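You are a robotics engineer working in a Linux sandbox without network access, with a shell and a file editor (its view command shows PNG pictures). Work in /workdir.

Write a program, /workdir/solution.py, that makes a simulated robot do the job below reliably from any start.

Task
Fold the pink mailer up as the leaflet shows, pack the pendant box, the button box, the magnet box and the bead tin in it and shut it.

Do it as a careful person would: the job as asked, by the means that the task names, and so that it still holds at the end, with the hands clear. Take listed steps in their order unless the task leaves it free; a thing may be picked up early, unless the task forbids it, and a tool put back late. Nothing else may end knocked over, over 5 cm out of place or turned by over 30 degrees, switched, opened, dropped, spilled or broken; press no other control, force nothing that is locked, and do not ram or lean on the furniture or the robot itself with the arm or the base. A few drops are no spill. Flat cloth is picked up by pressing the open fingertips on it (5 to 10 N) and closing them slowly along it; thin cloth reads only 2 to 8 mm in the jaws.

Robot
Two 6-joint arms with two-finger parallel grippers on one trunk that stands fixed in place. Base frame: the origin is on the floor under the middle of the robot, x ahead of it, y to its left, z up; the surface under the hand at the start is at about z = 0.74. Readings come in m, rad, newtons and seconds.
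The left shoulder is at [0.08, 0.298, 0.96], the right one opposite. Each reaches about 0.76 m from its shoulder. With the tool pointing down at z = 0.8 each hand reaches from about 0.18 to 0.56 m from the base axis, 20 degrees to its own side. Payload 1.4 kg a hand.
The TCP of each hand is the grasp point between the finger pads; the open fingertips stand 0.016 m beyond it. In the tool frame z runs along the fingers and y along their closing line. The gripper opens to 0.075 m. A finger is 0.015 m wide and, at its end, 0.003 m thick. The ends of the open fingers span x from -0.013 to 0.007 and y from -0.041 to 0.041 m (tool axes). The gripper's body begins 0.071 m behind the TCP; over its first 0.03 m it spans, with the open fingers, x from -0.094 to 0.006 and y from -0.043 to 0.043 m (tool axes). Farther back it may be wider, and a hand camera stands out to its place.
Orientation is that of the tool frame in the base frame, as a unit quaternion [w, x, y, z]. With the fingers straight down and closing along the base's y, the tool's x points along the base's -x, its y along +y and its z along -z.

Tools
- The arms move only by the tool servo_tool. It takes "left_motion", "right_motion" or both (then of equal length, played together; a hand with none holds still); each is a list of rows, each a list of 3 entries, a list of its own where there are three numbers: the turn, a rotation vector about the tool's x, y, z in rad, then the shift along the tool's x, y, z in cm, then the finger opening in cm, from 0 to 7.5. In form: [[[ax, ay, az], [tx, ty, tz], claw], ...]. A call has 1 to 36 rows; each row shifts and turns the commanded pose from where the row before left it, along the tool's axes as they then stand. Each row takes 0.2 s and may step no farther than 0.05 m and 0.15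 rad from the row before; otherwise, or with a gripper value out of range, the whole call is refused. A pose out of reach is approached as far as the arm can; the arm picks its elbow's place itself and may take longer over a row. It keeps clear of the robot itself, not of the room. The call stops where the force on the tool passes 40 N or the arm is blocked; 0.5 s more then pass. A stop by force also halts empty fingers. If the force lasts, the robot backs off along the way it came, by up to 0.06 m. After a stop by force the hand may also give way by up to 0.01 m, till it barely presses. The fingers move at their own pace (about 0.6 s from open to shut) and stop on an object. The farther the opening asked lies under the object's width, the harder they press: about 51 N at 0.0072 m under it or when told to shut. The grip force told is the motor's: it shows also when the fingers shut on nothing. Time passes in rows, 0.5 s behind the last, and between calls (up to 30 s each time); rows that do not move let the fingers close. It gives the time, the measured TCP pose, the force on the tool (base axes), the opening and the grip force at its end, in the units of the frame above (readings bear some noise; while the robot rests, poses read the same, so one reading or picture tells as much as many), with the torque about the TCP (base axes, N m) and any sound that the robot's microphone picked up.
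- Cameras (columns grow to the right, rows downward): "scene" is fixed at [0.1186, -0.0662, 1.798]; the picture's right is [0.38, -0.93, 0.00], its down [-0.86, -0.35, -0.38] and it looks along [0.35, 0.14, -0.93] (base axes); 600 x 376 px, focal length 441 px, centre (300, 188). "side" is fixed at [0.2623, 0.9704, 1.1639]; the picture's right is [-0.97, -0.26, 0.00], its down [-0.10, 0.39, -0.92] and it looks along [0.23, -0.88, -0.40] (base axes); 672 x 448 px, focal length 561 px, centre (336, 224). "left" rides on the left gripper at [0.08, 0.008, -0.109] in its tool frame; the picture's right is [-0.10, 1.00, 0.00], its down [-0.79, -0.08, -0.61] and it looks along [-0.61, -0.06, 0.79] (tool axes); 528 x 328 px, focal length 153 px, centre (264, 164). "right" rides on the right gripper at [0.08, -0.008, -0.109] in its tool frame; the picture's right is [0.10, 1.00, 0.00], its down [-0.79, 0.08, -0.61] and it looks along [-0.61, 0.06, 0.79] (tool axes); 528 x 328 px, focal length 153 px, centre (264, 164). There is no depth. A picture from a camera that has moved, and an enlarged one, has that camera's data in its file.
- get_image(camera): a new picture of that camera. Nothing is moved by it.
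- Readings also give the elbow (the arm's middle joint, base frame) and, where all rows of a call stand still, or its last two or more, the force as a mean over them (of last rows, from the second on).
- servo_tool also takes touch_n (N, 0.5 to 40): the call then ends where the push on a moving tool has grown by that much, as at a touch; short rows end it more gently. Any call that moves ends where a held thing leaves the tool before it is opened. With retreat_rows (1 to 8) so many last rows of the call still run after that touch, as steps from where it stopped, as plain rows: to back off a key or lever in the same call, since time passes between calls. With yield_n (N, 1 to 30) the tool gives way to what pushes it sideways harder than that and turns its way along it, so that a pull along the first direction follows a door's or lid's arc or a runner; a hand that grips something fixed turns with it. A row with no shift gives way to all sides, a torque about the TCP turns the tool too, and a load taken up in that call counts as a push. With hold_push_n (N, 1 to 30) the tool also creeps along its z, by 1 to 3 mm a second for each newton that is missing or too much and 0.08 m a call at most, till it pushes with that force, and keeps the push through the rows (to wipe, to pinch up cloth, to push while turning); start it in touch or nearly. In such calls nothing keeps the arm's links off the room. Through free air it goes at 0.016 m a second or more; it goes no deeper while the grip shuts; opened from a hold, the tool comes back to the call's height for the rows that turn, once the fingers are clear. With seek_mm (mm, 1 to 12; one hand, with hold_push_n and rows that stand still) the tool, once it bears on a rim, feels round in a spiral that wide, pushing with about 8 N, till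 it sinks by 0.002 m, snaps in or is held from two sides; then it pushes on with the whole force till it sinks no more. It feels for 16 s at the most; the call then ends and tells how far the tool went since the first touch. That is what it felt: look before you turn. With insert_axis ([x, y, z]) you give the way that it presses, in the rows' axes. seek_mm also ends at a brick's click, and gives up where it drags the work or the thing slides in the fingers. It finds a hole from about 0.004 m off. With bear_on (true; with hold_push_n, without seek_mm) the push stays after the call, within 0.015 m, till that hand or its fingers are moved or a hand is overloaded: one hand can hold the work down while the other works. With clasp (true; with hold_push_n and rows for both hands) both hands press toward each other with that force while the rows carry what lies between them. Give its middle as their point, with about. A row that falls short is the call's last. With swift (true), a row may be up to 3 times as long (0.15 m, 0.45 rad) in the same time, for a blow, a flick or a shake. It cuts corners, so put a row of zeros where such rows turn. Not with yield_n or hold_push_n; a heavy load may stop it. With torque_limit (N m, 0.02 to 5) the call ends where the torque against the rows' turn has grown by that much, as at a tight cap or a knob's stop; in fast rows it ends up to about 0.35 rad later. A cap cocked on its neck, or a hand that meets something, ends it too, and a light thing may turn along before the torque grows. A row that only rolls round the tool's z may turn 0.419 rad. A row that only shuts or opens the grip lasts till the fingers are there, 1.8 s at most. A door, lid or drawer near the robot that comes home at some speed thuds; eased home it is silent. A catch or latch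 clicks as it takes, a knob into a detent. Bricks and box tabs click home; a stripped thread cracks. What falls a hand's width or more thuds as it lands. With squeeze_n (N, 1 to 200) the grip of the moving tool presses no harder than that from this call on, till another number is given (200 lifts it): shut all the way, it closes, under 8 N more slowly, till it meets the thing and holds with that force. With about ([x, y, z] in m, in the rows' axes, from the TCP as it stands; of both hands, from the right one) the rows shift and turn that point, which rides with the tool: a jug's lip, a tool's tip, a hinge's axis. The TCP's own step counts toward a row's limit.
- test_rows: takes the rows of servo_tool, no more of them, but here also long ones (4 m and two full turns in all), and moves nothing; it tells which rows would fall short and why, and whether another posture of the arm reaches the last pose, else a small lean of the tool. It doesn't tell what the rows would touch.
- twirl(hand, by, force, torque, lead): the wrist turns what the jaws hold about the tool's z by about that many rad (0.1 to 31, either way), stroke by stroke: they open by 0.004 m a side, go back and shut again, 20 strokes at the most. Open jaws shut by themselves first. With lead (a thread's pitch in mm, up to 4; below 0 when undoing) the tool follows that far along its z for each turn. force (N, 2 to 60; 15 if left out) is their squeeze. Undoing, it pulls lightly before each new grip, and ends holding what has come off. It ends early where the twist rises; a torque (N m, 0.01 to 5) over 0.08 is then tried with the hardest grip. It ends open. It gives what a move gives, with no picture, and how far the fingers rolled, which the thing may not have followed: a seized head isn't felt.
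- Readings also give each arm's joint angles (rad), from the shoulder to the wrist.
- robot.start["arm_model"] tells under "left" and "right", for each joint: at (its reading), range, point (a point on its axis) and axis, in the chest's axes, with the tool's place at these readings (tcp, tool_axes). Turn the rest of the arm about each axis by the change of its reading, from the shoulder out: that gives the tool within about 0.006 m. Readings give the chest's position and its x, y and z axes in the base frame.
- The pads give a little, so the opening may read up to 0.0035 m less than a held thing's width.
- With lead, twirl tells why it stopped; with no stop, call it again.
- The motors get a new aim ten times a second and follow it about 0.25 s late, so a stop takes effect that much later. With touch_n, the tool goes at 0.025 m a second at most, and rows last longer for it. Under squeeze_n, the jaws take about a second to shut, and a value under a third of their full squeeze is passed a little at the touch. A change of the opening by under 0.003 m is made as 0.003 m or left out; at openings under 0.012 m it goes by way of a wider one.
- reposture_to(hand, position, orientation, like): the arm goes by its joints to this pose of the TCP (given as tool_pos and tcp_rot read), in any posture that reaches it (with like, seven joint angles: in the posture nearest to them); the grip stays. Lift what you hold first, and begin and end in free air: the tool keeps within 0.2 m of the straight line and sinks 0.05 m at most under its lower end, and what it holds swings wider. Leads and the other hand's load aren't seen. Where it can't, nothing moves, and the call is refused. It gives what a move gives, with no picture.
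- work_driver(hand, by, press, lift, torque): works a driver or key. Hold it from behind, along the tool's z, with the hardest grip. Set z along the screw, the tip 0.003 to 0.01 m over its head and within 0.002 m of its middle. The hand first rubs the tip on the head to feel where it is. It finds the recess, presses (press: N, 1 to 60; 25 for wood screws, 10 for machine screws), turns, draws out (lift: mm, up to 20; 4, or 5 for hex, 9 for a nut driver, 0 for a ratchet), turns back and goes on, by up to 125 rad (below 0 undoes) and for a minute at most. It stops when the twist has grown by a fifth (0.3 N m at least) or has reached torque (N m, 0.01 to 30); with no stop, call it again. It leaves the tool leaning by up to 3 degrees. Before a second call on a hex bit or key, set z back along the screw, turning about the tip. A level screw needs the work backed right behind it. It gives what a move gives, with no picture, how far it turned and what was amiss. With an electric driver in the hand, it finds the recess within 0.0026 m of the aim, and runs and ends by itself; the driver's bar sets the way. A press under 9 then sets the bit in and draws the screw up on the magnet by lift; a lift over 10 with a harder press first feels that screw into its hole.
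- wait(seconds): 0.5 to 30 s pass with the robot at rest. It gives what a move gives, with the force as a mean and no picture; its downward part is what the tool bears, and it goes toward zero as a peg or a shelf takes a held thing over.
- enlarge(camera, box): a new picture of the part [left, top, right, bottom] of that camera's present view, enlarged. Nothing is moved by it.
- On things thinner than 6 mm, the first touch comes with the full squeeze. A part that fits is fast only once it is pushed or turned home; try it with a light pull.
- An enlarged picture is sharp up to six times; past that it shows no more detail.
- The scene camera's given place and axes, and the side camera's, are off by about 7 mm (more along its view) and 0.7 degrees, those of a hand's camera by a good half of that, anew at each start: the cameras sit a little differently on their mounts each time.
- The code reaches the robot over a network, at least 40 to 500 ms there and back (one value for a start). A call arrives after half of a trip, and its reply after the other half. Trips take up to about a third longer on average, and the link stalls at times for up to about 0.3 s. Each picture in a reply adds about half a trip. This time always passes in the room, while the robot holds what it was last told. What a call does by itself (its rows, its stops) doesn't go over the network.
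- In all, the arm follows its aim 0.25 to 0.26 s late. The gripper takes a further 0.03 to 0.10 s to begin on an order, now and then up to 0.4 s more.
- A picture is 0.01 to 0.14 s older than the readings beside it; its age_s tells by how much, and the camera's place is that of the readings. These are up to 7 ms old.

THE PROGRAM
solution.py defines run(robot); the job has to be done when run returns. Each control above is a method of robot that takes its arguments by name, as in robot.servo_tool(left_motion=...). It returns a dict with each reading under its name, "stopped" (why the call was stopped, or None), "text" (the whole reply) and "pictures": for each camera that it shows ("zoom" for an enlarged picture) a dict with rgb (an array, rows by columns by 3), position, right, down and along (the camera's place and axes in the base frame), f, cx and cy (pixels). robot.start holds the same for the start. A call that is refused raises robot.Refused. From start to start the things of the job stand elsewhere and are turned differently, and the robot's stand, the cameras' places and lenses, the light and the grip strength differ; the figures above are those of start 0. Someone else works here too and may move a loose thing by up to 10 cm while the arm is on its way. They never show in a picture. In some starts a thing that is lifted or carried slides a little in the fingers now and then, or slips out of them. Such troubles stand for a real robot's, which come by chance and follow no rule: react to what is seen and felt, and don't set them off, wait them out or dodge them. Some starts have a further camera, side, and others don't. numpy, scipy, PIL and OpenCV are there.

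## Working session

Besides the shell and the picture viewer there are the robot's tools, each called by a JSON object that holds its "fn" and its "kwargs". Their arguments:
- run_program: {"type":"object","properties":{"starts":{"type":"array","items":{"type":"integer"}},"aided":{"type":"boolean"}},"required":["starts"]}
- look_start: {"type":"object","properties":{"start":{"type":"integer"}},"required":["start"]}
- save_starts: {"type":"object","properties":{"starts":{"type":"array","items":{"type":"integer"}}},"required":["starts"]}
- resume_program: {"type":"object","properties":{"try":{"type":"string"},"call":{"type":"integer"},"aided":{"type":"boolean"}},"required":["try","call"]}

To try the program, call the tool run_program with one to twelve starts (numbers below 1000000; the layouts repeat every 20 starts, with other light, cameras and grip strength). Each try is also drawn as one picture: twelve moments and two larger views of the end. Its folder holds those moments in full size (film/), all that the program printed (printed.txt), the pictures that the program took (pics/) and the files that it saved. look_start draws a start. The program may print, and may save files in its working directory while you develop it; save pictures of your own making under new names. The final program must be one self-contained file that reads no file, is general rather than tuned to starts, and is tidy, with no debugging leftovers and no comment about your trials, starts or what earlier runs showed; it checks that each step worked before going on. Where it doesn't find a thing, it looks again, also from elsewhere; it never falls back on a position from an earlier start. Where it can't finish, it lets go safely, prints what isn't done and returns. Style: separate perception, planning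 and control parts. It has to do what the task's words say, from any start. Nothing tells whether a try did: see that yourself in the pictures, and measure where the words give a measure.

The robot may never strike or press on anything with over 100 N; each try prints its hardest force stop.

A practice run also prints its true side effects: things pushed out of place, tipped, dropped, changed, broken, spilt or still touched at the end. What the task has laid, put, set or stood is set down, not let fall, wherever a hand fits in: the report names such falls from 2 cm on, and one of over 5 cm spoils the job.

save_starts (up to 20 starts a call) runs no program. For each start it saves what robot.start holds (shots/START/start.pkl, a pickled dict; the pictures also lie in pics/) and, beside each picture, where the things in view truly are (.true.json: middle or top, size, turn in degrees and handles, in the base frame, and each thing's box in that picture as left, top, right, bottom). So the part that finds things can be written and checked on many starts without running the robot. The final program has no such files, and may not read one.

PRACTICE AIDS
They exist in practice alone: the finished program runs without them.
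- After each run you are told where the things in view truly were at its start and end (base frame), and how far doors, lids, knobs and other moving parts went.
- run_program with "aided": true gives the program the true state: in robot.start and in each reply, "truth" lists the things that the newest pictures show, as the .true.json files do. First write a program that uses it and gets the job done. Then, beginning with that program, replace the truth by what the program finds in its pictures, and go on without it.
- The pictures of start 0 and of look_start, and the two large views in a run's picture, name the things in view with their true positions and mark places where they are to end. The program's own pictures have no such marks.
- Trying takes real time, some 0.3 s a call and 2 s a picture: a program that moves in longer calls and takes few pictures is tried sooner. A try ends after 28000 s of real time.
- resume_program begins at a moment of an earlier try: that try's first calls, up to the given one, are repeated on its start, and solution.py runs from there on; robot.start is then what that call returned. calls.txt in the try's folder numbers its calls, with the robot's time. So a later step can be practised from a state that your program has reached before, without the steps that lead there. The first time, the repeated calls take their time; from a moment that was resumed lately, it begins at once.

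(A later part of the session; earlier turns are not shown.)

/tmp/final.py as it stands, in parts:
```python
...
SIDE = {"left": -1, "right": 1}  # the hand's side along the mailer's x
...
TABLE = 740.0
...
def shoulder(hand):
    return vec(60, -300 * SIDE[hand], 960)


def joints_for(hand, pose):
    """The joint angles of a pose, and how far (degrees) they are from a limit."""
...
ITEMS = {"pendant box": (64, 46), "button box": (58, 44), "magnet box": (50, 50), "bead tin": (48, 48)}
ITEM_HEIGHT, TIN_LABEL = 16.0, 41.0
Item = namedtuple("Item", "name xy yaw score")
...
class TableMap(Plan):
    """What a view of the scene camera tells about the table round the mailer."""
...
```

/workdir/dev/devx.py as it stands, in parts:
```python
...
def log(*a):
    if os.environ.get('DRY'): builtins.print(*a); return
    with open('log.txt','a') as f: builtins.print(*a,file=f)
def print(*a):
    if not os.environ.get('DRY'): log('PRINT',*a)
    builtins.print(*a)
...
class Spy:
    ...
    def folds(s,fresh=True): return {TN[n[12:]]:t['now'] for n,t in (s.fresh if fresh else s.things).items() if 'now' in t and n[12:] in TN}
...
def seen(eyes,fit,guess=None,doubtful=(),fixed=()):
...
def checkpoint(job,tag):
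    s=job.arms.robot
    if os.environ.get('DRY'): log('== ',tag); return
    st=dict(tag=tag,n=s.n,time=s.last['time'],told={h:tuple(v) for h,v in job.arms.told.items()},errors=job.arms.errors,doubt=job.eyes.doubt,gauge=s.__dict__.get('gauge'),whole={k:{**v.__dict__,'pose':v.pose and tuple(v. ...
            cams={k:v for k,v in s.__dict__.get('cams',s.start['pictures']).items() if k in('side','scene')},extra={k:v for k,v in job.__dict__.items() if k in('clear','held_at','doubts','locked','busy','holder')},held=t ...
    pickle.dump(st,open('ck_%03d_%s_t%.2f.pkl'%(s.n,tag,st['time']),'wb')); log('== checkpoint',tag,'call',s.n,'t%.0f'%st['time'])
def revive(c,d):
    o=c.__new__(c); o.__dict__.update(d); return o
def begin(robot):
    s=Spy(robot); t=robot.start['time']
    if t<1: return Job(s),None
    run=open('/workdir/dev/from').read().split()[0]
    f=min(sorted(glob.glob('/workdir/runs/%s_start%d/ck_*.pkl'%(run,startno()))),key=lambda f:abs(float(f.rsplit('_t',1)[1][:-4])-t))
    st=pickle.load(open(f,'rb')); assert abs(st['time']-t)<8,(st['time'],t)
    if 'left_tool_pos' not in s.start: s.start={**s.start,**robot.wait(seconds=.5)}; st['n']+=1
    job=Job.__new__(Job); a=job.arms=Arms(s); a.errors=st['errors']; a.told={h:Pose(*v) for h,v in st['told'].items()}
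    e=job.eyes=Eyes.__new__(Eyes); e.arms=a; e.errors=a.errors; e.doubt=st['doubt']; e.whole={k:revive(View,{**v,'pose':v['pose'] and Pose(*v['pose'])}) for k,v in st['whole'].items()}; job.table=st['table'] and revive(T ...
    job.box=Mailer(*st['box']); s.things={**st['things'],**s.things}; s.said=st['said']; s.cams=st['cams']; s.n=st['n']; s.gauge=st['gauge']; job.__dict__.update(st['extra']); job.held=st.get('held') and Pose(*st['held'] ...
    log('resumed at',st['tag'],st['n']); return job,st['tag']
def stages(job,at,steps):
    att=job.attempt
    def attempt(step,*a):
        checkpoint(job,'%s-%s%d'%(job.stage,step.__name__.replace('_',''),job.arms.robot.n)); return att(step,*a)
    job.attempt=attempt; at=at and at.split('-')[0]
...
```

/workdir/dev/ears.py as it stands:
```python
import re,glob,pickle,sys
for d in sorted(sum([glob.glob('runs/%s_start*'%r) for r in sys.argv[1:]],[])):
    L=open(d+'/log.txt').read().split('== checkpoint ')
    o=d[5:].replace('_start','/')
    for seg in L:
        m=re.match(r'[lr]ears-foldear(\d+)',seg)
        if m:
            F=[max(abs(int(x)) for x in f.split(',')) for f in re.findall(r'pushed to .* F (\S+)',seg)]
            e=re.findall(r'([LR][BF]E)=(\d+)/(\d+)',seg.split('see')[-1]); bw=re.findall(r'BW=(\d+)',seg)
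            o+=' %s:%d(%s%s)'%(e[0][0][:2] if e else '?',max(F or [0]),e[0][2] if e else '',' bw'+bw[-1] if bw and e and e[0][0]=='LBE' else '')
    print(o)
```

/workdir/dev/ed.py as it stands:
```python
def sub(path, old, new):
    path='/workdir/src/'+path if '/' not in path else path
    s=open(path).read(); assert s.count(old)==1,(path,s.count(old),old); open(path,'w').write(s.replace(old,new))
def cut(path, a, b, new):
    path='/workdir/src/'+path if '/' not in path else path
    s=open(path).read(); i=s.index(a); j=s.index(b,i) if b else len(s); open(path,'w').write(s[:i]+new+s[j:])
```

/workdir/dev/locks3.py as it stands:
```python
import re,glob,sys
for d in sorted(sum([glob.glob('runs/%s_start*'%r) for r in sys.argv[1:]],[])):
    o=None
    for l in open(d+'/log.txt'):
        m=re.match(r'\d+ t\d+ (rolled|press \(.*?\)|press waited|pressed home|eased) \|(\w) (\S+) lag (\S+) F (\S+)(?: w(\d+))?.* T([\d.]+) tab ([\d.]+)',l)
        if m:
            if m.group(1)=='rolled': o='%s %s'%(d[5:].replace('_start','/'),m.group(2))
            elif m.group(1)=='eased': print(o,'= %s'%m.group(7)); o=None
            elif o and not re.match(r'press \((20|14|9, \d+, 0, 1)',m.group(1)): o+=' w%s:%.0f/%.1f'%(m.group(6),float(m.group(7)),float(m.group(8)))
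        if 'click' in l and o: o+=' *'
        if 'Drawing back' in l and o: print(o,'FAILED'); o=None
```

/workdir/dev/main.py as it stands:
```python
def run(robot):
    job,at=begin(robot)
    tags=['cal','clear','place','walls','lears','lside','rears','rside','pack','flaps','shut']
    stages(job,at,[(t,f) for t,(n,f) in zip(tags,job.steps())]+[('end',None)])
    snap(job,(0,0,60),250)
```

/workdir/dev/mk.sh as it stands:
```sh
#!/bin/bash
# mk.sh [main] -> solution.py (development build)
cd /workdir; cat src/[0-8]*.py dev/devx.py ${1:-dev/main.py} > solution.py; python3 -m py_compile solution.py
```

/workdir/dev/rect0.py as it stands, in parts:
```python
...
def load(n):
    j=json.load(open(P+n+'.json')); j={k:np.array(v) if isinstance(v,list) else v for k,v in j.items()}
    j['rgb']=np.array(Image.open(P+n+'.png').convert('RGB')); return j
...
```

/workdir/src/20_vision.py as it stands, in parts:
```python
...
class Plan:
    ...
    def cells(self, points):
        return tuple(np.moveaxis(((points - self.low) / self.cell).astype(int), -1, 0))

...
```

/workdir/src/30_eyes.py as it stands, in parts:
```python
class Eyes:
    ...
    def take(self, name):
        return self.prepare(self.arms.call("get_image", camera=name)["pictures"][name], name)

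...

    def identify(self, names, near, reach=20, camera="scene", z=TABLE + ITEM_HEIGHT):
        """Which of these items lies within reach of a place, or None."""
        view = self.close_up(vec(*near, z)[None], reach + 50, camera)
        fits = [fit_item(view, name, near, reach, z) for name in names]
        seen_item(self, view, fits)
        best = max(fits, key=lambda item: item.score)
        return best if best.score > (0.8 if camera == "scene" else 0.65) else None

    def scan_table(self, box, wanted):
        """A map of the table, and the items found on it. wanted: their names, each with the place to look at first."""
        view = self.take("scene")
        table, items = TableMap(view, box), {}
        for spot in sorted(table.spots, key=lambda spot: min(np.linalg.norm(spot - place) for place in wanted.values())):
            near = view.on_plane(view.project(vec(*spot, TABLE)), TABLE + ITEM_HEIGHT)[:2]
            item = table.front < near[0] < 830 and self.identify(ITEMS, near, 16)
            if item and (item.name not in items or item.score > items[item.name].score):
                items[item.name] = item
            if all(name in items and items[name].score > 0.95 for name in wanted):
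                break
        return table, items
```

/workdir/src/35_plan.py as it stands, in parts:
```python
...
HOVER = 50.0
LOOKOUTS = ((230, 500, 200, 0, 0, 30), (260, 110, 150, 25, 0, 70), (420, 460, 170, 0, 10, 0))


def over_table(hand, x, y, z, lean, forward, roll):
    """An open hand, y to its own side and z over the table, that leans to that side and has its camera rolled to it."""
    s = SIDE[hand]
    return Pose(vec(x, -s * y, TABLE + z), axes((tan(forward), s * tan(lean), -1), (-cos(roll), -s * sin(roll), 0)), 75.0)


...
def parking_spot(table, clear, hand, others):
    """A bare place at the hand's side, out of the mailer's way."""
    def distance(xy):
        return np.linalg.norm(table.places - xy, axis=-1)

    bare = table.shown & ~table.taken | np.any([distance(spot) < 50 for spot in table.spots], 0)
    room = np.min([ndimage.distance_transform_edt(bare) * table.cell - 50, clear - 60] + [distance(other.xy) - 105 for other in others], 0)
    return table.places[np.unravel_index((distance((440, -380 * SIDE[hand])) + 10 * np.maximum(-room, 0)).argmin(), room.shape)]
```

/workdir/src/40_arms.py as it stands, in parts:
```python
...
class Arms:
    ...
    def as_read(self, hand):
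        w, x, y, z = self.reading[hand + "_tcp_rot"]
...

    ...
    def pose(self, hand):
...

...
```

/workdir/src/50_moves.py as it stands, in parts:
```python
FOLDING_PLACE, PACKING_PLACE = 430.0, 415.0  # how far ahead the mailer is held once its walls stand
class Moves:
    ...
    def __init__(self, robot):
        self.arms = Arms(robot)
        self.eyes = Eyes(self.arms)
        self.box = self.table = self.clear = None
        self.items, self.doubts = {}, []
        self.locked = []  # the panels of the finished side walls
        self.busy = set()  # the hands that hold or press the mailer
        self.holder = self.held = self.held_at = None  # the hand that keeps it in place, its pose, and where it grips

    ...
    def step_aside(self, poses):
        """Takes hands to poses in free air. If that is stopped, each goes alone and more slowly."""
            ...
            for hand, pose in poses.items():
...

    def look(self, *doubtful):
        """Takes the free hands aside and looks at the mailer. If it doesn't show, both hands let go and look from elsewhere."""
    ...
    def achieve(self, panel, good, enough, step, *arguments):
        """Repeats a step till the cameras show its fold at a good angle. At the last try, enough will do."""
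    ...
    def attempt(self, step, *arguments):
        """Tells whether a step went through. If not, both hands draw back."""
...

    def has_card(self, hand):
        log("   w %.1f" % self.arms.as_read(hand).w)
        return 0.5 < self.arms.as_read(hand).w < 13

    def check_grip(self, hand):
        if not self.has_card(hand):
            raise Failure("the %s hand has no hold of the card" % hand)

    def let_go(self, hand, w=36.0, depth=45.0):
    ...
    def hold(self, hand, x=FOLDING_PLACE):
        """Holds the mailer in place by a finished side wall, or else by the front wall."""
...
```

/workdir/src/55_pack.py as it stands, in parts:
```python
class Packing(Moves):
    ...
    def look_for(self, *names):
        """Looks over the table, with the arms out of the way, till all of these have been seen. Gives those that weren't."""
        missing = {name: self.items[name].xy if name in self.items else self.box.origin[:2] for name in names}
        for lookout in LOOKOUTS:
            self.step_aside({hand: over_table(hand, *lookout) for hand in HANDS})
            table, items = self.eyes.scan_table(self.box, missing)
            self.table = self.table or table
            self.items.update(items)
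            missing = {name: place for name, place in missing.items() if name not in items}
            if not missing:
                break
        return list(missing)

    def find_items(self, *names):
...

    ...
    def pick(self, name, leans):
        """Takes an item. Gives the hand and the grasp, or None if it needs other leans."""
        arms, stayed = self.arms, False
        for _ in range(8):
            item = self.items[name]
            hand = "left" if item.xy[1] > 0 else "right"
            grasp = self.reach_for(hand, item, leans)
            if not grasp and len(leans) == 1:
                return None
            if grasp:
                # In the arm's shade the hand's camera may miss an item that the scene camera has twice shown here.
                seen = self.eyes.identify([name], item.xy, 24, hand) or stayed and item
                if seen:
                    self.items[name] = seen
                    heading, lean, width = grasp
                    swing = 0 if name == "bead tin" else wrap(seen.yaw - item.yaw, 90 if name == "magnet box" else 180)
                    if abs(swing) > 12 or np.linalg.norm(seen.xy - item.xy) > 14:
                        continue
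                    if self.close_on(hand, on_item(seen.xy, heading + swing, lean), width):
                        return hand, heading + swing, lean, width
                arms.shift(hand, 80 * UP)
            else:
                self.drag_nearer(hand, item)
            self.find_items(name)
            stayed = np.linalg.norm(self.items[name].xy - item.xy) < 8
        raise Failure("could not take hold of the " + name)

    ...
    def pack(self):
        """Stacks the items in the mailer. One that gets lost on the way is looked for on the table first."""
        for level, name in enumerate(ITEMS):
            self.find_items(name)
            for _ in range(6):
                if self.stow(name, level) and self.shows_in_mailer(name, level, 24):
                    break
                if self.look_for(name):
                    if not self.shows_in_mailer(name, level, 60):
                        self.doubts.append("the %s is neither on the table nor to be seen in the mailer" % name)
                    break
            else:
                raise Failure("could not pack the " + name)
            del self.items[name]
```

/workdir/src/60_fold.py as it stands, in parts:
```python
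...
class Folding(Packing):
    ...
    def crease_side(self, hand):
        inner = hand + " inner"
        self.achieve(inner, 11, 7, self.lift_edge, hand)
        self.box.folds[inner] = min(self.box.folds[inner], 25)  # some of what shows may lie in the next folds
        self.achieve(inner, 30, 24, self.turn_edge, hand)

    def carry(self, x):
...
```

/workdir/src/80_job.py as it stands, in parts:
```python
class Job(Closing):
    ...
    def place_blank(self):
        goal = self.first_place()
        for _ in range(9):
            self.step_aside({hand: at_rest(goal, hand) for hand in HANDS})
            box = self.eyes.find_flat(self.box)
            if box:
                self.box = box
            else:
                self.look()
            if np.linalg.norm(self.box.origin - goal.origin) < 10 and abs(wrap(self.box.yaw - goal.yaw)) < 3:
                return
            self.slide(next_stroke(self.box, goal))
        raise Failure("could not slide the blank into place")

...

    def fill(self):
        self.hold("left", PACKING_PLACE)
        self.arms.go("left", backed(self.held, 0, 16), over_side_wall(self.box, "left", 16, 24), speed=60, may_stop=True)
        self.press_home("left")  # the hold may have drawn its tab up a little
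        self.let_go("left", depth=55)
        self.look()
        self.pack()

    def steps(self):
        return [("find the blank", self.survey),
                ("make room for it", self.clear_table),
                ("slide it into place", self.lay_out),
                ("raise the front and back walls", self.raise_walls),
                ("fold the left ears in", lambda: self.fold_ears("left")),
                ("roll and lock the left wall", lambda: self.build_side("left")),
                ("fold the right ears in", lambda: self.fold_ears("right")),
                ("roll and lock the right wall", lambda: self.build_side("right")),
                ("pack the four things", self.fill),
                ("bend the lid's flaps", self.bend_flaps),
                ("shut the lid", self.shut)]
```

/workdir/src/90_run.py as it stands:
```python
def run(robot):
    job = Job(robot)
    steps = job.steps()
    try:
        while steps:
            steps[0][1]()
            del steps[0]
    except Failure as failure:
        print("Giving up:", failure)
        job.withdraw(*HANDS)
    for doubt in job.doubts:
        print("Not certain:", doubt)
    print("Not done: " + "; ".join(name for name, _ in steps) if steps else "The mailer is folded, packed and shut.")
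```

View /workdir/pics/m.png

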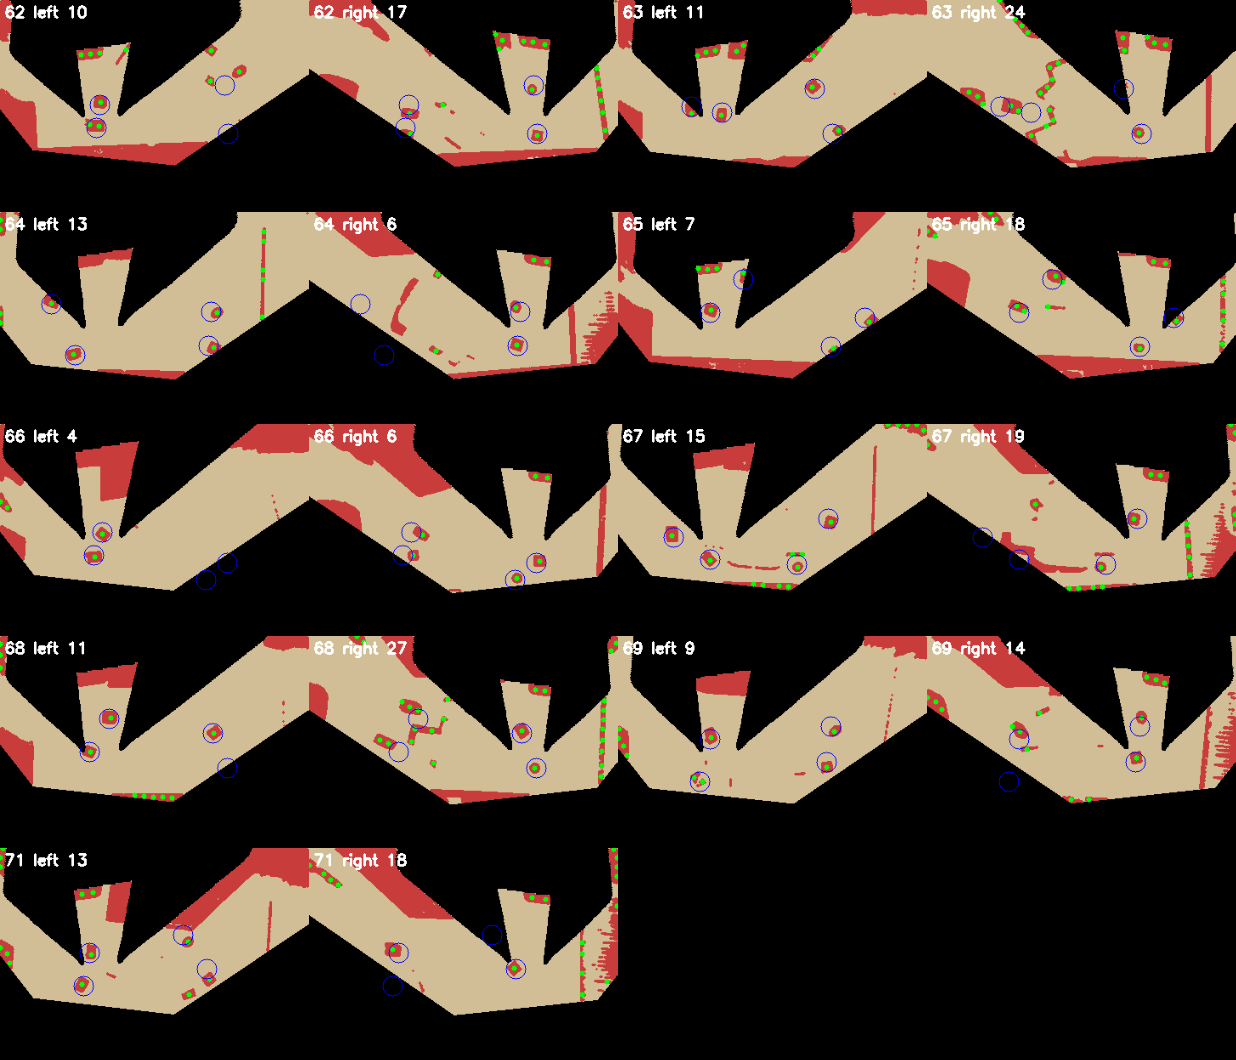

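```bash
cd /workdir
python3 - <<'E'
import sys; sys.path.insert(0,'dev')
from ed import sub
sub('src/35_plan.py','''    """A bare place at the hand's side, out of the mailer's way."""
    def distance(xy):
        return np.linalg.norm(table.places - xy, axis=-1)

    bare = table.shown & ~table.taken | np.any([distance(spot) < 50 for spot in table.spots], 0)
    room = np.min([ndimage.distance_transform_edt(bare) * table.cell - 50, clear - 60] + [distance(other.xy) - 105 for other in others], 0)
    return table.places[np.unravel_index((distance((440, -380 * SIDE[hand])) + 10 * np.maximum(-room, 0)).argmin(), room.shape)]
''','''    """A bare place at the hand's side, in easy reach and out of the mailer's way, and if possible in the scene camera's view."""
    def distance(xy):
        return np.linalg.norm(table.places - xy, axis=-1)

    def depth_in(region):
        return ndimage.distance_transform_edt(region) * table.cell

    bare = ~table.taken | np.any([distance(spot) < 50 for spot in table.spots], 0)
    room = [depth_in(bare) - 50, clear - 60, 125 - np.abs(distance(shoulder(hand)[:2]) - 380)]
    room += [distance(other.xy) - 105 for other in others]
    cost = np.hypot(table.x - 440, 1.5 * (table.y + 380 * SIDE[hand])) + 3 * np.maximum(50 - depth_in(table.shown), 0)
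    return table.places[np.unravel_index((cost + 10 * np.maximum(-np.min(room, 0), 0)).argmin(), cost.shape)]
''')
sub('src/35_plan.py','''(420, 460, 170, 0, 10, 0))
''','''(420, 460, 170, 0, 10, 0))
CLOSE_LOOKOUTS = ((470, 390, 170, 0, 10, 0), (540, 360, 150, 0, 28, 0), (350, 360, 170, 0, 0, 0), (430, 260, 190, 0, 10, 0))
''')
sub('src/30_eyes.py','''    def identify(self, names, near, reach=20, camera="scene", z=TABLE + ITEM_HEIGHT):''','''    def identify(self, names, near, reach, camera="scene", z=TABLE + ITEM_HEIGHT, least=0.8):''')
sub('src/30_eyes.py','''best.score > (0.8 if camera == "scene" else 0.65) else None''','''best.score > least else None''')
sub('src/30_eyes.py','''    def scan_table(self, box, wanted):''','''    def scan_table(self, box, wanted, camera):''')
sub('src/30_eyes.py','''        view = self.take("scene")
        table, items = TableMap(view, box), {}
''','''        view = self.take(camera)
        table, items = TableMap(view, box), {}
''')
sub('src/30_eyes.py','''            item = table.front < near[0] < 830 and self.identify(ITEMS, near, 16)
''','''            in_range = table.front < near[0] < 830 and (camera == "scene" or np.linalg.norm(near - view.pose.p[:2]) < 220)
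            item = in_range and self.identify(ITEMS, near, 16, camera)
''')
sub('src/55_pack.py','''        """Looks over the table, with the arms out of the way, till all of these have been seen. Gives those that weren't."""
''','''        """Looks over the table till all of these have been seen, and gives those that weren't.

        The scene camera looks first, with the arms out of its way. Then the hands look from close by."""
''')
sub('src/55_pack.py','''        for lookout in LOOKOUTS:
            self.step_aside({hand: over_table(hand, *lookout) for hand in HANDS})
            table, items = self.eyes.scan_table(self.box, missing)
            self.table = self.table or table
            self.items.update(items)
            missing = {name: place for name, place in missing.items() if name not in items}
            if not missing:
                break
        return list(missing)
''','''        for lookout in LOOKOUTS + CLOSE_LOOKOUTS:
            self.step_aside({hand: over_table(hand, *lookout) for hand in HANDS})
            for camera in HANDS if lookout in CLOSE_LOOKOUTS else ("scene",):
                table, items = self.eyes.scan_table(self.box, missing, camera)
                self.table = self.table or table
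                self.items.update(items)
                missing = {name: place for name, place in missing.items() if name not in items}
                if not missing:
                    return []
        return list(missing)
''')
sub('src/55_pack.py','''self.eyes.identify([name], item.xy, 24, hand) or stayed''','''self.eyes.identify([name], item.xy, 24, hand, least=0.65) or stayed''')
sub('src/55_pack.py','''# In the arm's shade the hand's camera may miss an item that the scene camera has twice shown here.''','''# In the arm's shade the hand's camera may miss an item that has twice been seen here.''')
sub('src/55_pack.py','''        for level, name in enumerate(ITEMS):
            self.find_items(name)
''','''        for level, name in list(enumerate(ITEMS))[self.packed:]:
            self.find_items(name)
''')
sub('src/55_pack.py','''            del self.items[name]
''','''            del self.items[name]
            self.packed += 1
''')
sub('src/50_moves.py','''        self.items, self.doubts = {}, []
''','''        self.items, self.packed, self.doubts = {}, 0, []
''')
sub('src/50_moves.py','''    def has_card(self, hand):
        log("   w %.1f" % self.arms.as_read(hand).w)
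        return 0.5 < self.arms.as_read(hand).w < 13

    def check_grip(self, hand):
        if not self.has_card(hand):
''','''    def check_grip(self, hand):
        log("   w %.1f" % self.arms.as_read(hand).w)
        if not 0.5 < self.arms.as_read(hand).w < 13:
''')
sub('src/80_job.py','''    def fill(self):
        self.hold("left", PACKING_PLACE)''','''    def set_ready(self):
        self.hold("left", PACKING_PLACE)''')
sub('src/80_job.py','''        self.look()
        self.pack()
''','''        self.look()
''')
sub('src/80_job.py','''                ("pack the four things", self.fill),
''','''                ("set the mailer ready for packing", self.set_ready),
                ("pack the four things", self.pack),
''')
sub('src/80_job.py','''                ("shut the lid", self.shut)]
''','''                ("shut the lid", self.shut)]

    def carry_out(self, step):
        """A step that fails gets one more try, after a fresh look."""
        if not self.attempt(step):
            if self.box:
                self.look()
            step()
''')
sub('src/90_run.py','steps[0][1]()','job.carry_out(steps[0][1])')
sub('dev/main.py',"'rside','pack'","'rside','ready','pack'")
sub('dev/devx.py',"""    def attempt(step,*a):
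        checkpoint(""","""    def attempt(step,*a):
        if step is not f: checkpoint(""")
sub('dev/devx.py',"""            f()
        except""","""            job.carry_out(f)
        except""")
sub('dev/devx.py',"""if step is not f: checkpoint(job,'%s-%s%d'%(job.stage,step.__name__.replace('_',''),job.arms.robot.n)); return att(step,*a)""","""if step is not f: checkpoint(job,'%s-%s%d'%(job.stage,step.__name__.replace('_',''),job.arms.robot.n))
        return att(step,*a)""")
sub('dev/devx.py',"'busy','holder')","'busy','holder','packed')")
sub('dev/devx.py',"job.__dict__.update(st['extra'])","job.packed=0; job.__dict__.update(st['extra'])")
E
grep -n "identify(" src/*.py | cut -c1-170; dev/mk.sh; cat > /tmp/pk.py <<'E'
import os,sys,glob,pickle; os.environ['DRY']='1'
sys.path[:0]=['/workdir','/workdir/dev']
import numpy as np, cv2, solution as S
for l in S.CLOSE_LOOKOUTS: print(l,[round(S.joints_for(h,S.over_table(h,*l))[1]) for h in S.HANDS])
got={}
for f in sorted(glob.glob('runs/0[6-9]*/ck_*_place_t*.pkl')): got[int(f.split('start')[1].split('/')[0])]=f
for st,f in sorted(got.items()):
    d=pickle.load(open(f,'rb'))
    if not d['table'] or d['extra'].get('clear') is None: continue
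    t=S.revive(S.TableMap,d['table']); o='%d'%st
    for h in S.HANDS:
        a=S.parking_spot(t,d['extra']['clear'],h,[]); b=S.parking_spot(t,d['extra']['clear'],h,[S.Item('',a,0,0)])
        o+=' | '+' '.join('%d,%d%s'%(*p,'' if t.shown[t.cells(p)] else '*') for p in(a,b))
    print(o)
E
python3 /tmp/pk.py
```

```text
src/30_eyes.py:75:    def identify(self, names, near, reach, camera="scene", z=TABLE + ITEM_HEIGHT, least=0.8):
src/30_eyes.py:90:            item = in_range and self.identify(ITEMS, near, 16, camera)
src/55_pack.py:68:                seen = self.eyes.identify([name], item.xy, 24, hand, least=0.65) or stayed and item
src/55_pack.py:157:        return self.eyes.identify([name], self.box.origin[:2], reach, z=TABLE + BOARD + (level + 1) * ITEM_HEIGHT)
(470, 390, 170, 0, 10, 0) [27, 27]
(540, 360, 150, 0, 28, 0) [47, 47]
(350, 360, 170, 0, 0, 0) [26, 26]
(430, 260, 190, 0, 10, 0) [28, 28]
0 | 460,394 408,486 | 440,-382 336,-398
13 | 440,378 336,394 | 440,-382 336,-398
14 | 480,386 372,410 | 440,-382 336,-398
15 | 440,378 336,394 | 440,-382 336,-398
17 | 440,378 336,394 | 440,-382 336,-398
18 | 484,390 380,418 | 512,-374 404,-374
19 | 440,378 336,394 | 440,-382 336,-398
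22 | 440,378 336,394 | 440,-382 336,-398
23 | 440,378 336,394 | 440,-382 544,-398
32 | 440,378 336,394 | 440,-382 336,-398
39 | 440,378 336,394 | 440,-382 544,-398
41 | 440,378 336,394 | 440,-382 336,-398
44 | 440,378 336,394 | 440,-382 336,-398
45 | 440,378 336,394 | 440,-382 336,-398
46 | 440,378 336,394 | 440,-382 336,-398
47 | 440,398 544,378 | 440,-382 336,-398
48 | 440,378 336,394 | 440,-382 544,-398
49 | 440,378 336,394 | 440,-382 336,-398
50 | 440,378 544,394 | 440,-382 544,-398
51 | 440,378 336,394 | 440,-382 544,-398
56 | 440,378 336,394 | 440,-382 336,-398
60 | 456,390 540,454 | 544,-374 436,-382*
61 | 440,378 544,394 | 440,-382 336,-398
62 | 440,378 336,394 | 440,-382 336,-398
63 | 440,378 336,394 | 440,-382 336,-398
64 | 440,382 336,398 | 440,-382 336,-398
65 | 440,378 336,394 | 440,-382 336,-398
66 | 440,378 336,394 | 440,-382 336,-398
67 | 452,390 344,378 | 440,-382 336,-398
68 | 440,378 336,394 | 440,-382 336,-398
69 | 440,378 336,394 | 440,-382 336,-398
70 | 440,378 544,394 | 440,-382 544,-398
```

```bash
cd /workdir && python3 - <<'E'
import sys; sys.path.insert(0,'dev')
from ed import sub
sub('src/60_fold.py','''        self.achieve(inner, 11, 7, self.lift_edge, hand)
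        self.box.folds[inner] = min(self.box.folds[inner], 25)  # some of what shows may lie in the next folds
        self.achieve(inner, 30, 24, self.turn_edge, hand)
''','''        if self.box.folds[inner] < 30:
            self.achieve(inner, 11, 7, self.lift_edge, hand)
            self.box.folds[inner] = min(self.box.folds[inner], 25)  # some of what shows may lie in the next folds
            self.achieve(inner, 30, 24, self.turn_edge, hand)
''')
E
dev/mk.sh; python3 dev/ears.py 085 | tail -25; python3 dev/locks3.py 085 | tail -20
```

```text
085/62 LB:3(91 bw74) LF:4(91) RB:2(91) RF:3(90)
085/63 LB:2(93 bw78) LF:5(90) RB:2(91) RF:4(92)
085/64 LB:2(92 bw74) LF:4(90) RB:2(93) RF:3(90)
085/65 LB:2(89 bw77) LF:3(89) RB:3(90) RF:4(92)
085/66 LB:2(92 bw77) LF:4(91) RB:2(93) RF:5(91)
085/67 LB:2(91 bw78) LF:3(91) RB:3(90) RF:4(93)
085/68 LB:2(90 bw76) LF:4(91) RB:2(93) RF:4(93)
085/69 LB:3(91 bw76) LF:4(90) RB:3(92) RF:5(92)
085/70 LB:2(90 bw73) LF:4(89) RB:3(89) RF:5(94)
085/71
085/64 r w16:71/71.1 w9:70/76.9 w10:74/76.9 * w14:92/76.8 w16:94/75.7 w16:94/75.7 = 93.6
None = 91.7
085/65 l w17:72/69.7 w9:71/76.8 w10:75/76.9 * w13:95/76.8 w16:95/76.7 w16:95/76.7 = 94.5
085/65 r w17:72/69.3 w9:71/76.9 w10:74/76.9 * w13:92/75.7 w16:95/75.6 w16:95/75.6 = 94.6
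None = 91.4
085/66 l w16:71/70.4 w9:71/76.9 w10:74/76.9 * w13:95/76.8 w16:95/76.8 w16:95/76.8 = 94.5
085/66 r w17:70/71.6 w9:72/77.0 w10:74/76.9 * w13:90/76.8 w16:94/75.6 w16:94/75.6 = 94.0
None = 91.0
085/67 l w17:70/72.6 w9:71/76.9 w10:74/76.9 * w13:95/76.8 w16:95/76.8 w16:95/76.8 = 94.1
085/67 r w17:71/70.0 w9:70/76.9 w10:74/76.9 * w13:95/76.8 w16:94/75.6 w16:94/75.6 = 94.5
None = 91.5
085/68 l w17:72/69.8 w8:71/76.9 w9:75/76.9 * w13:94/76.1 w16:94/75.6 w16:94/75.6 = 94.4
085/68 r w17:70/71.1 w9:70/76.9 w10:73/77.0 * w13:93/76.8 w16:95/76.5 w16:94/75.7 = 94.4
None = 91.3
085/69 l w17:71/70.0 w9:71/76.9 w9:76/76.9 * w13:94/75.6 w16:94/75.6 w16:94/75.7 = 94.2
085/69 r w17:72/69.3 w9:71/76.9 w10:74/76.8 * w13:90/76.5 w16:95/76.7 w16:95/76.7 = 94.5
None = 91.7
085/70 l w17:72/69.3 w9:71/76.9 w9:74/76.8 * w13:94/75.7 w16:94/75.7 w16:94/75.7 = 94.5
085/70 r w17:71/70.5 w9:70/76.9 w10:73/77.0 * w13:90/76.3 w16:94/75.6 w16:94/75.7 = 94.2
None = 91.4
```

{"fn": "run_program", "kwargs": {"starts": [71,60,72,73,74,75,76,77,78,79], "aided": true}}

```text
start 71: the program ran to its end; ended at 294 s after 219 calls; force stops 0; side effects: none; picture: runs/086_start71/film.png
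truly, at the start (base frame, m): pink mailer middle [0.252, 0.054, 0.741], turned -68.0 degrees; pendant box middle [0.299, 0.359, 0.748], turned -22.0 degrees; pink mailer inside top [0.255, 0.056, 0.743], turned -68.0 degrees; button box middle [0.454, 0.33, 0.748], turned 1.0 degrees; magnet box middle [0.379, -0.221, 0.748], turned 41.0 degrees; bead tin middle [0.541, -0.109, 0.748], turned -10.0 degrees; pink mailer left lid wing middle [0.379, 0.213, 0.741], turned to 0.0 degrees (shut 90.0, open 0.0); pink mailer left back ear middle [0.296, 0.183, 0.741], turned to 0.0 degrees (shut 90.0, open 0.0); pink mailer lid middle [0.417, 0.12, 0.741], turned to -0.0 degrees (shut 90.0, open 0.0); pink mailer back wall middle [0.335, 0.088, 0.741], turned to -0.0 degrees (shut 90.0, open 0.0); pink mailer left outer wall middle [0.206, 0.168, 0.741], turned to -0.0 degrees (shut 90.0, open 0.0); pink mailer right outer wall middle [0.297, -0.059, 0.741], turned to -0.0 degrees (shut 90.0, open 0.0); pink mailer left wall top middle [0.191, 0.207, 0.741], turned to 0.0 degrees (shut 90.0, open 0.0); pink mailer right front ear middle [0.207, -0.074, 0.741], turned to -0.0 degrees (shut 90.0, open 0.0); pink mailer right wall top middle [0.312, -0.098, 0.741], turned to 0.0 degrees (shut 90.0, open 0.0); pink mailer tuck flap middle [0.496, 0.152, 0.741], turned to -0.0 degrees (shut 90.0, open 0.0)
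truly, at the end (base frame, m): pink mailer middle [0.294, 0.003, 0.741], turned -89.0 degrees; pendant box middle [0.384, 0.406, 0.748], turned -18.0 degrees; pink mailer inside top [0.298, 0.004, 0.743], turned -89.0 degrees; button box middle [0.483, 0.385, 0.748], turned 8.0 degrees; magnet box middle [0.428, -0.379, 0.748], turned 17.0 degrees; bead tin middle [0.545, -0.369, 0.748], turned -52.0 degrees; pink mailer left inner wall middle [0.29, 0.206, 0.753], turned to 19.0 degrees (shut 90.0, open 0.0); pink mailer right inner wall middle [0.298, -0.201, 0.742], turned to 0.0 degrees (shut 90.0, open 0.0); pink mailer right wall top middle [0.298, -0.16, 0.742], turned to 0.4 degrees (shut 90.0, open 0.0); pink mailer left wall top middle [0.291, 0.167, 0.742], turned to -0.6 degrees (shut 90.0, open 0.0); pink mailer right outer wall middle [0.297, -0.119, 0.742], turned to 0.1 degrees (shut 90.0, open 0.0); pink mailer left outer wall middle [0.292, 0.125, 0.742], turned to 0.1 degrees (shut 90.0, open 0.0); pink mailer right back ear middle [0.385, -0.098, 0.742], turned to 0.1 degrees (shut 90.0, open 0.0); pink mailer left back ear middle [0.381, 0.108, 0.742], turned to 0.1 degrees (shut 90.0, open 0.0); pink mailer right front ear middle [0.208, -0.101, 0.742], turned to 0.1 degrees (shut 90.0, open 0.0); pink mailer left front ear middle [0.204, 0.105, 0.742], turned to 0.1 degrees (shut 90.0, open 0.0)
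truly, parts that move: pink mailer left lid wing turns from 90 (shut) to 0 (open) degrees: 0 at the start, 0 to 0.1 on the way, 0.1 at the end; pink mailer left back ear turns from 90 (shut) to 0 (open) degrees: 0 at the start, -0.1 to 0.1 on the way, 0.1 at the end; pink mailer lid turns from 90 (shut) to 0 (open) degrees: -0 at the start, -0 to -0 on the way, -0 at the end; pink mailer back wall turns from 90 (shut) to 0 (open) degrees: -0 at the start, -0 to -0 on the way, 0 at the end; pink mailer left outer wall turns from 90 (shut) to 0 (open) degrees: -0 at the start, -0.1 to 0.1 on the way, 0.1 at the end; pink mailer right outer wall turns from 90 (shut) to 0 (open) degrees: -0 at the start, -0 to 0.1 on the way, 0.1 at the end; pink mailer left wall top turns from 90 (shut) to 0 (open) degrees: 0 at the start, -0.6 to 13 on the way, -0.6 at the end; pink mailer right front ear turns from 90 (shut) to 0 (open) degrees: -0 at the start, -0 to 0.1 on the way, 0.1 at the end
Drawing back: a move was stopped: hand out of reach, approached as far as the arm can: row 7 (row 7: the arm would meet the robot's body; short by 0.032 m and 0.0 rad)
Drawing back: a move was stopped: hand out of reach, approached as far as the arm can: row 7 (row 7: the arm would meet the robot's body; short by 0.033 m and 0.0 rad)
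Drawing back: a move was stopped: hand out of reach, approached as far as the arm can: row 7 (row 7: the arm would meet the robot's body; short by 0.032 m and 0.0 rad)
Drawing back: the left inner stays at 16 degrees
Drawing back: a move was stopped: hand out of reach, approached as far as the arm can: row 7 (row 7: the arm would meet the robot's body; short by 0.032 m and 0.0 rad)
Drawing back: a move was stopped: hand out of reach, approached as far as the arm can: row 7 (row 7: the arm would meet the robot's body; short by 0.031 m and 0.0 rad)
Drawing back: a move was stopped: hand out of reach, approached as far as the arm can: row 7 (row 7: the arm would meet the robot's body; short by 0.034 m and 0.0 rad)

start 60: the program ran to its end; ended at 1023 s after 597 calls; force stops 0; side effects: none; picture: runs/086_start60/film.png
truly, at the start (base frame, m): pink mailer middle [0.404, 0.18, 0.741], turned -75.0 degrees; pendant box middle [0.603, 0.42, 0.748], turned 7.0 degrees; pink mailer inside top [0.408, 0.181, 0.743], turned -75.0 degrees; button box middle [0.437, 0.498, 0.748], turned -37.0 degrees; magnet box middle [0.436, -0.228, 0.748], turned -112.0 degrees; bead tin middle [0.577, -0.066, 0.748], turned 3.0 degrees; pink mailer left front ear middle [0.291, 0.256, 0.741], turned to -0.0 degrees (shut 90.0, open 0.0); pink mailer left outer wall middle [0.371, 0.298, 0.741], turned to -0.0 degrees (shut 90.0, open 0.0); pink mailer front wall middle [0.317, 0.156, 0.741], turned to -0.0 degrees (shut 90.0, open 0.0); pink mailer left wall top middle [0.36, 0.338, 0.741], turned to 0.0 degrees (shut 90.0, open 0.0); pink mailer left inner wall middle [0.349, 0.377, 0.741], turned to 0.0 degrees (shut 90.0, open 0.0); pink mailer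 left back ear middle [0.462, 0.303, 0.741], turned to 0.0 degrees (shut 90.0, open 0.0); pink mailer back wall middle [0.491, 0.204, 0.741], turned to -0.0 degrees (shut 90.0, open 0.0); pink mailer right front ear middle [0.346, 0.057, 0.741], turned to -0.0 degrees (shut 90.0, open 0.0); pink mailer right outer wall middle [0.436, 0.062, 0.741], turned to -0.0 degrees (shut 90.0, open 0.0); pink mailer right back ear middle [0.516, 0.104, 0.741], turned to 0.0 degrees (shut 90.0, open 0.0)
truly, at the end (base frame, m): pink mailer middle [0.408, 0.008, 0.741], turned -92.0 degrees; pendant box middle [0.406, 0.013, 0.751], turned -3.0 degrees; pink mailer inside top [0.412, 0.008, 0.743], turned -92.0 degrees; button box middle [0.404, 0.016, 0.766], turned -3.0 degrees; magnet box middle [0.403, 0.01, 0.782], turned -93.0 degrees; bead tin middle [0.403, 0.005, 0.797], turned -22.0 degrees; pink mailer left wall top middle [0.411, 0.088, 0.818], turned to 90.9 degrees (shut 90.0, open 0.0); pink mailer right wall top middle [0.405, -0.072, 0.818], turned to 92.4 degrees (shut 90.0, open 0.0); pink mailer left front ear middle [0.382, 0.089, 0.779], turned to 89.7 degrees (shut 90.0, open 0.0); pink mailer left outer wall middle [0.411, 0.091, 0.78], turned to 89.7 degrees (shut 90.0, open 0.0); pink mailer left inner wall middle [0.411, 0.084, 0.781], turned to 88.6 degrees (shut 90.0, open 0.0); pink mailer right front ear middle [0.376, -0.071, 0.779], turned to 89.5 degrees (shut 90.0, open 0.0); pink mailer right outer wall middle [0.405, -0.076, 0.78], turned to 89.7 degrees (shut 90.0, open 0.0); pink mailer left lid wing middle [0.414, 0.077, 0.788], turned to 95.5 degrees (shut 90.0, open 0.0); pink mailer right inner wall middle [0.405, -0.068, 0.781],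 turned to 87.0 degrees (shut 90.0, open 0.0); pink mailer left back ear middle [0.439, 0.087, 0.778], turned to 89.5 degrees (shut 90.0, open 0.0)
truly, parts that move: pink mailer left front ear turns from 90 (shut) to 0 (open) degrees: -0 at the start, -42.7 to 158 on the way, 89.7 at the end; pink mailer left outer wall turns from 90 (shut) to 0 (open) degrees: -0 at the start, -1.1 to 90.4 on the way, 89.7 at the end; pink mailer front wall turns from 90 (shut) to 0 (open) degrees: -0 at the start, -0 to 152.4 on the way, 89.3 at the end; pink mailer left wall top turns from 90 (shut) to 0 (open) degrees: 0 at the start, -0.3 to 94.7 on the way, 90.9 at the end; pink mailer left inner wall turns from 90 (shut) to 0 (open) degrees: 0 at the start, -0.1 to 137.4 on the way, 88.6 at the end; pink mailer left back ear turns from 90 (shut) to 0 (open) degrees: 0 at the start, -59.8 to 154.5 on the way, 89.5 at the end; pink mailer back wall turns from 90 (shut) to 0 (open) degrees: -0 at the start, -0.5 to 156.9 on the way, 89.4 at the end; pink mailer right front ear turns from 90 (shut) to 0 (open) degrees: -0 at the start, -42.6 to 161.6 on the way, 89.5 at the end

start 72: the program ran to its end; ended at 840 s after 554 calls; force stops 0; side effects: none; picture: runs/086_start72/film.png
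truly, at the start (base frame, m): pink mailer middle [0.329, 0.074, 0.741], turned -65.0 degrees; pendant box middle [0.312, 0.4, 0.748], turned 89.0 degrees; pink mailer inside top [0.333, 0.075, 0.743], turned -65.0 degrees; button box middle [0.467, 0.423, 0.748], turned -103.0 degrees; magnet box middle [0.45, -0.215, 0.748], turned 64.0 degrees; bead tin middle [0.278, -0.217, 0.748], turned 68.0 degrees; pink mailer right front ear middle [0.292, -0.057, 0.741], turned to -0.0 degrees (shut 90.0, open 0.0); pink mailer front wall middle [0.248, 0.036, 0.741], turned to -0.0 degrees (shut 90.0, open 0.0); pink mailer left back ear middle [0.367, 0.204, 0.741], turned to 0.0 degrees (shut 90.0, open 0.0); pink mailer left inner wall middle [0.244, 0.26, 0.741], turned to 0.0 degrees (shut 90.0, open 0.0); pink mailer left wall top middle [0.261, 0.222, 0.741], turned to 0.0 degrees (shut 90.0, open 0.0); pink mailer right outer wall middle [0.38, -0.037, 0.741], turned to -0.0 degrees (shut 90.0, open 0.0); pink mailer left outer wall middle [0.278, 0.184, 0.741], turned to -0.0 degrees (shut 90.0, open 0.0); pink mailer left lid wing middle [0.448, 0.239, 0.741], turned to 0.0 degrees (shut 90.0, open 0.0); pink mailer right wall top middle [0.398, -0.075, 0.741], turned to 0.0 degrees (shut 90.0, open 0.0); pink mailer right inner wall middle [0.415, -0.112, 0.741], turned to 0.0 degrees (shut 90.0, open 0.0)
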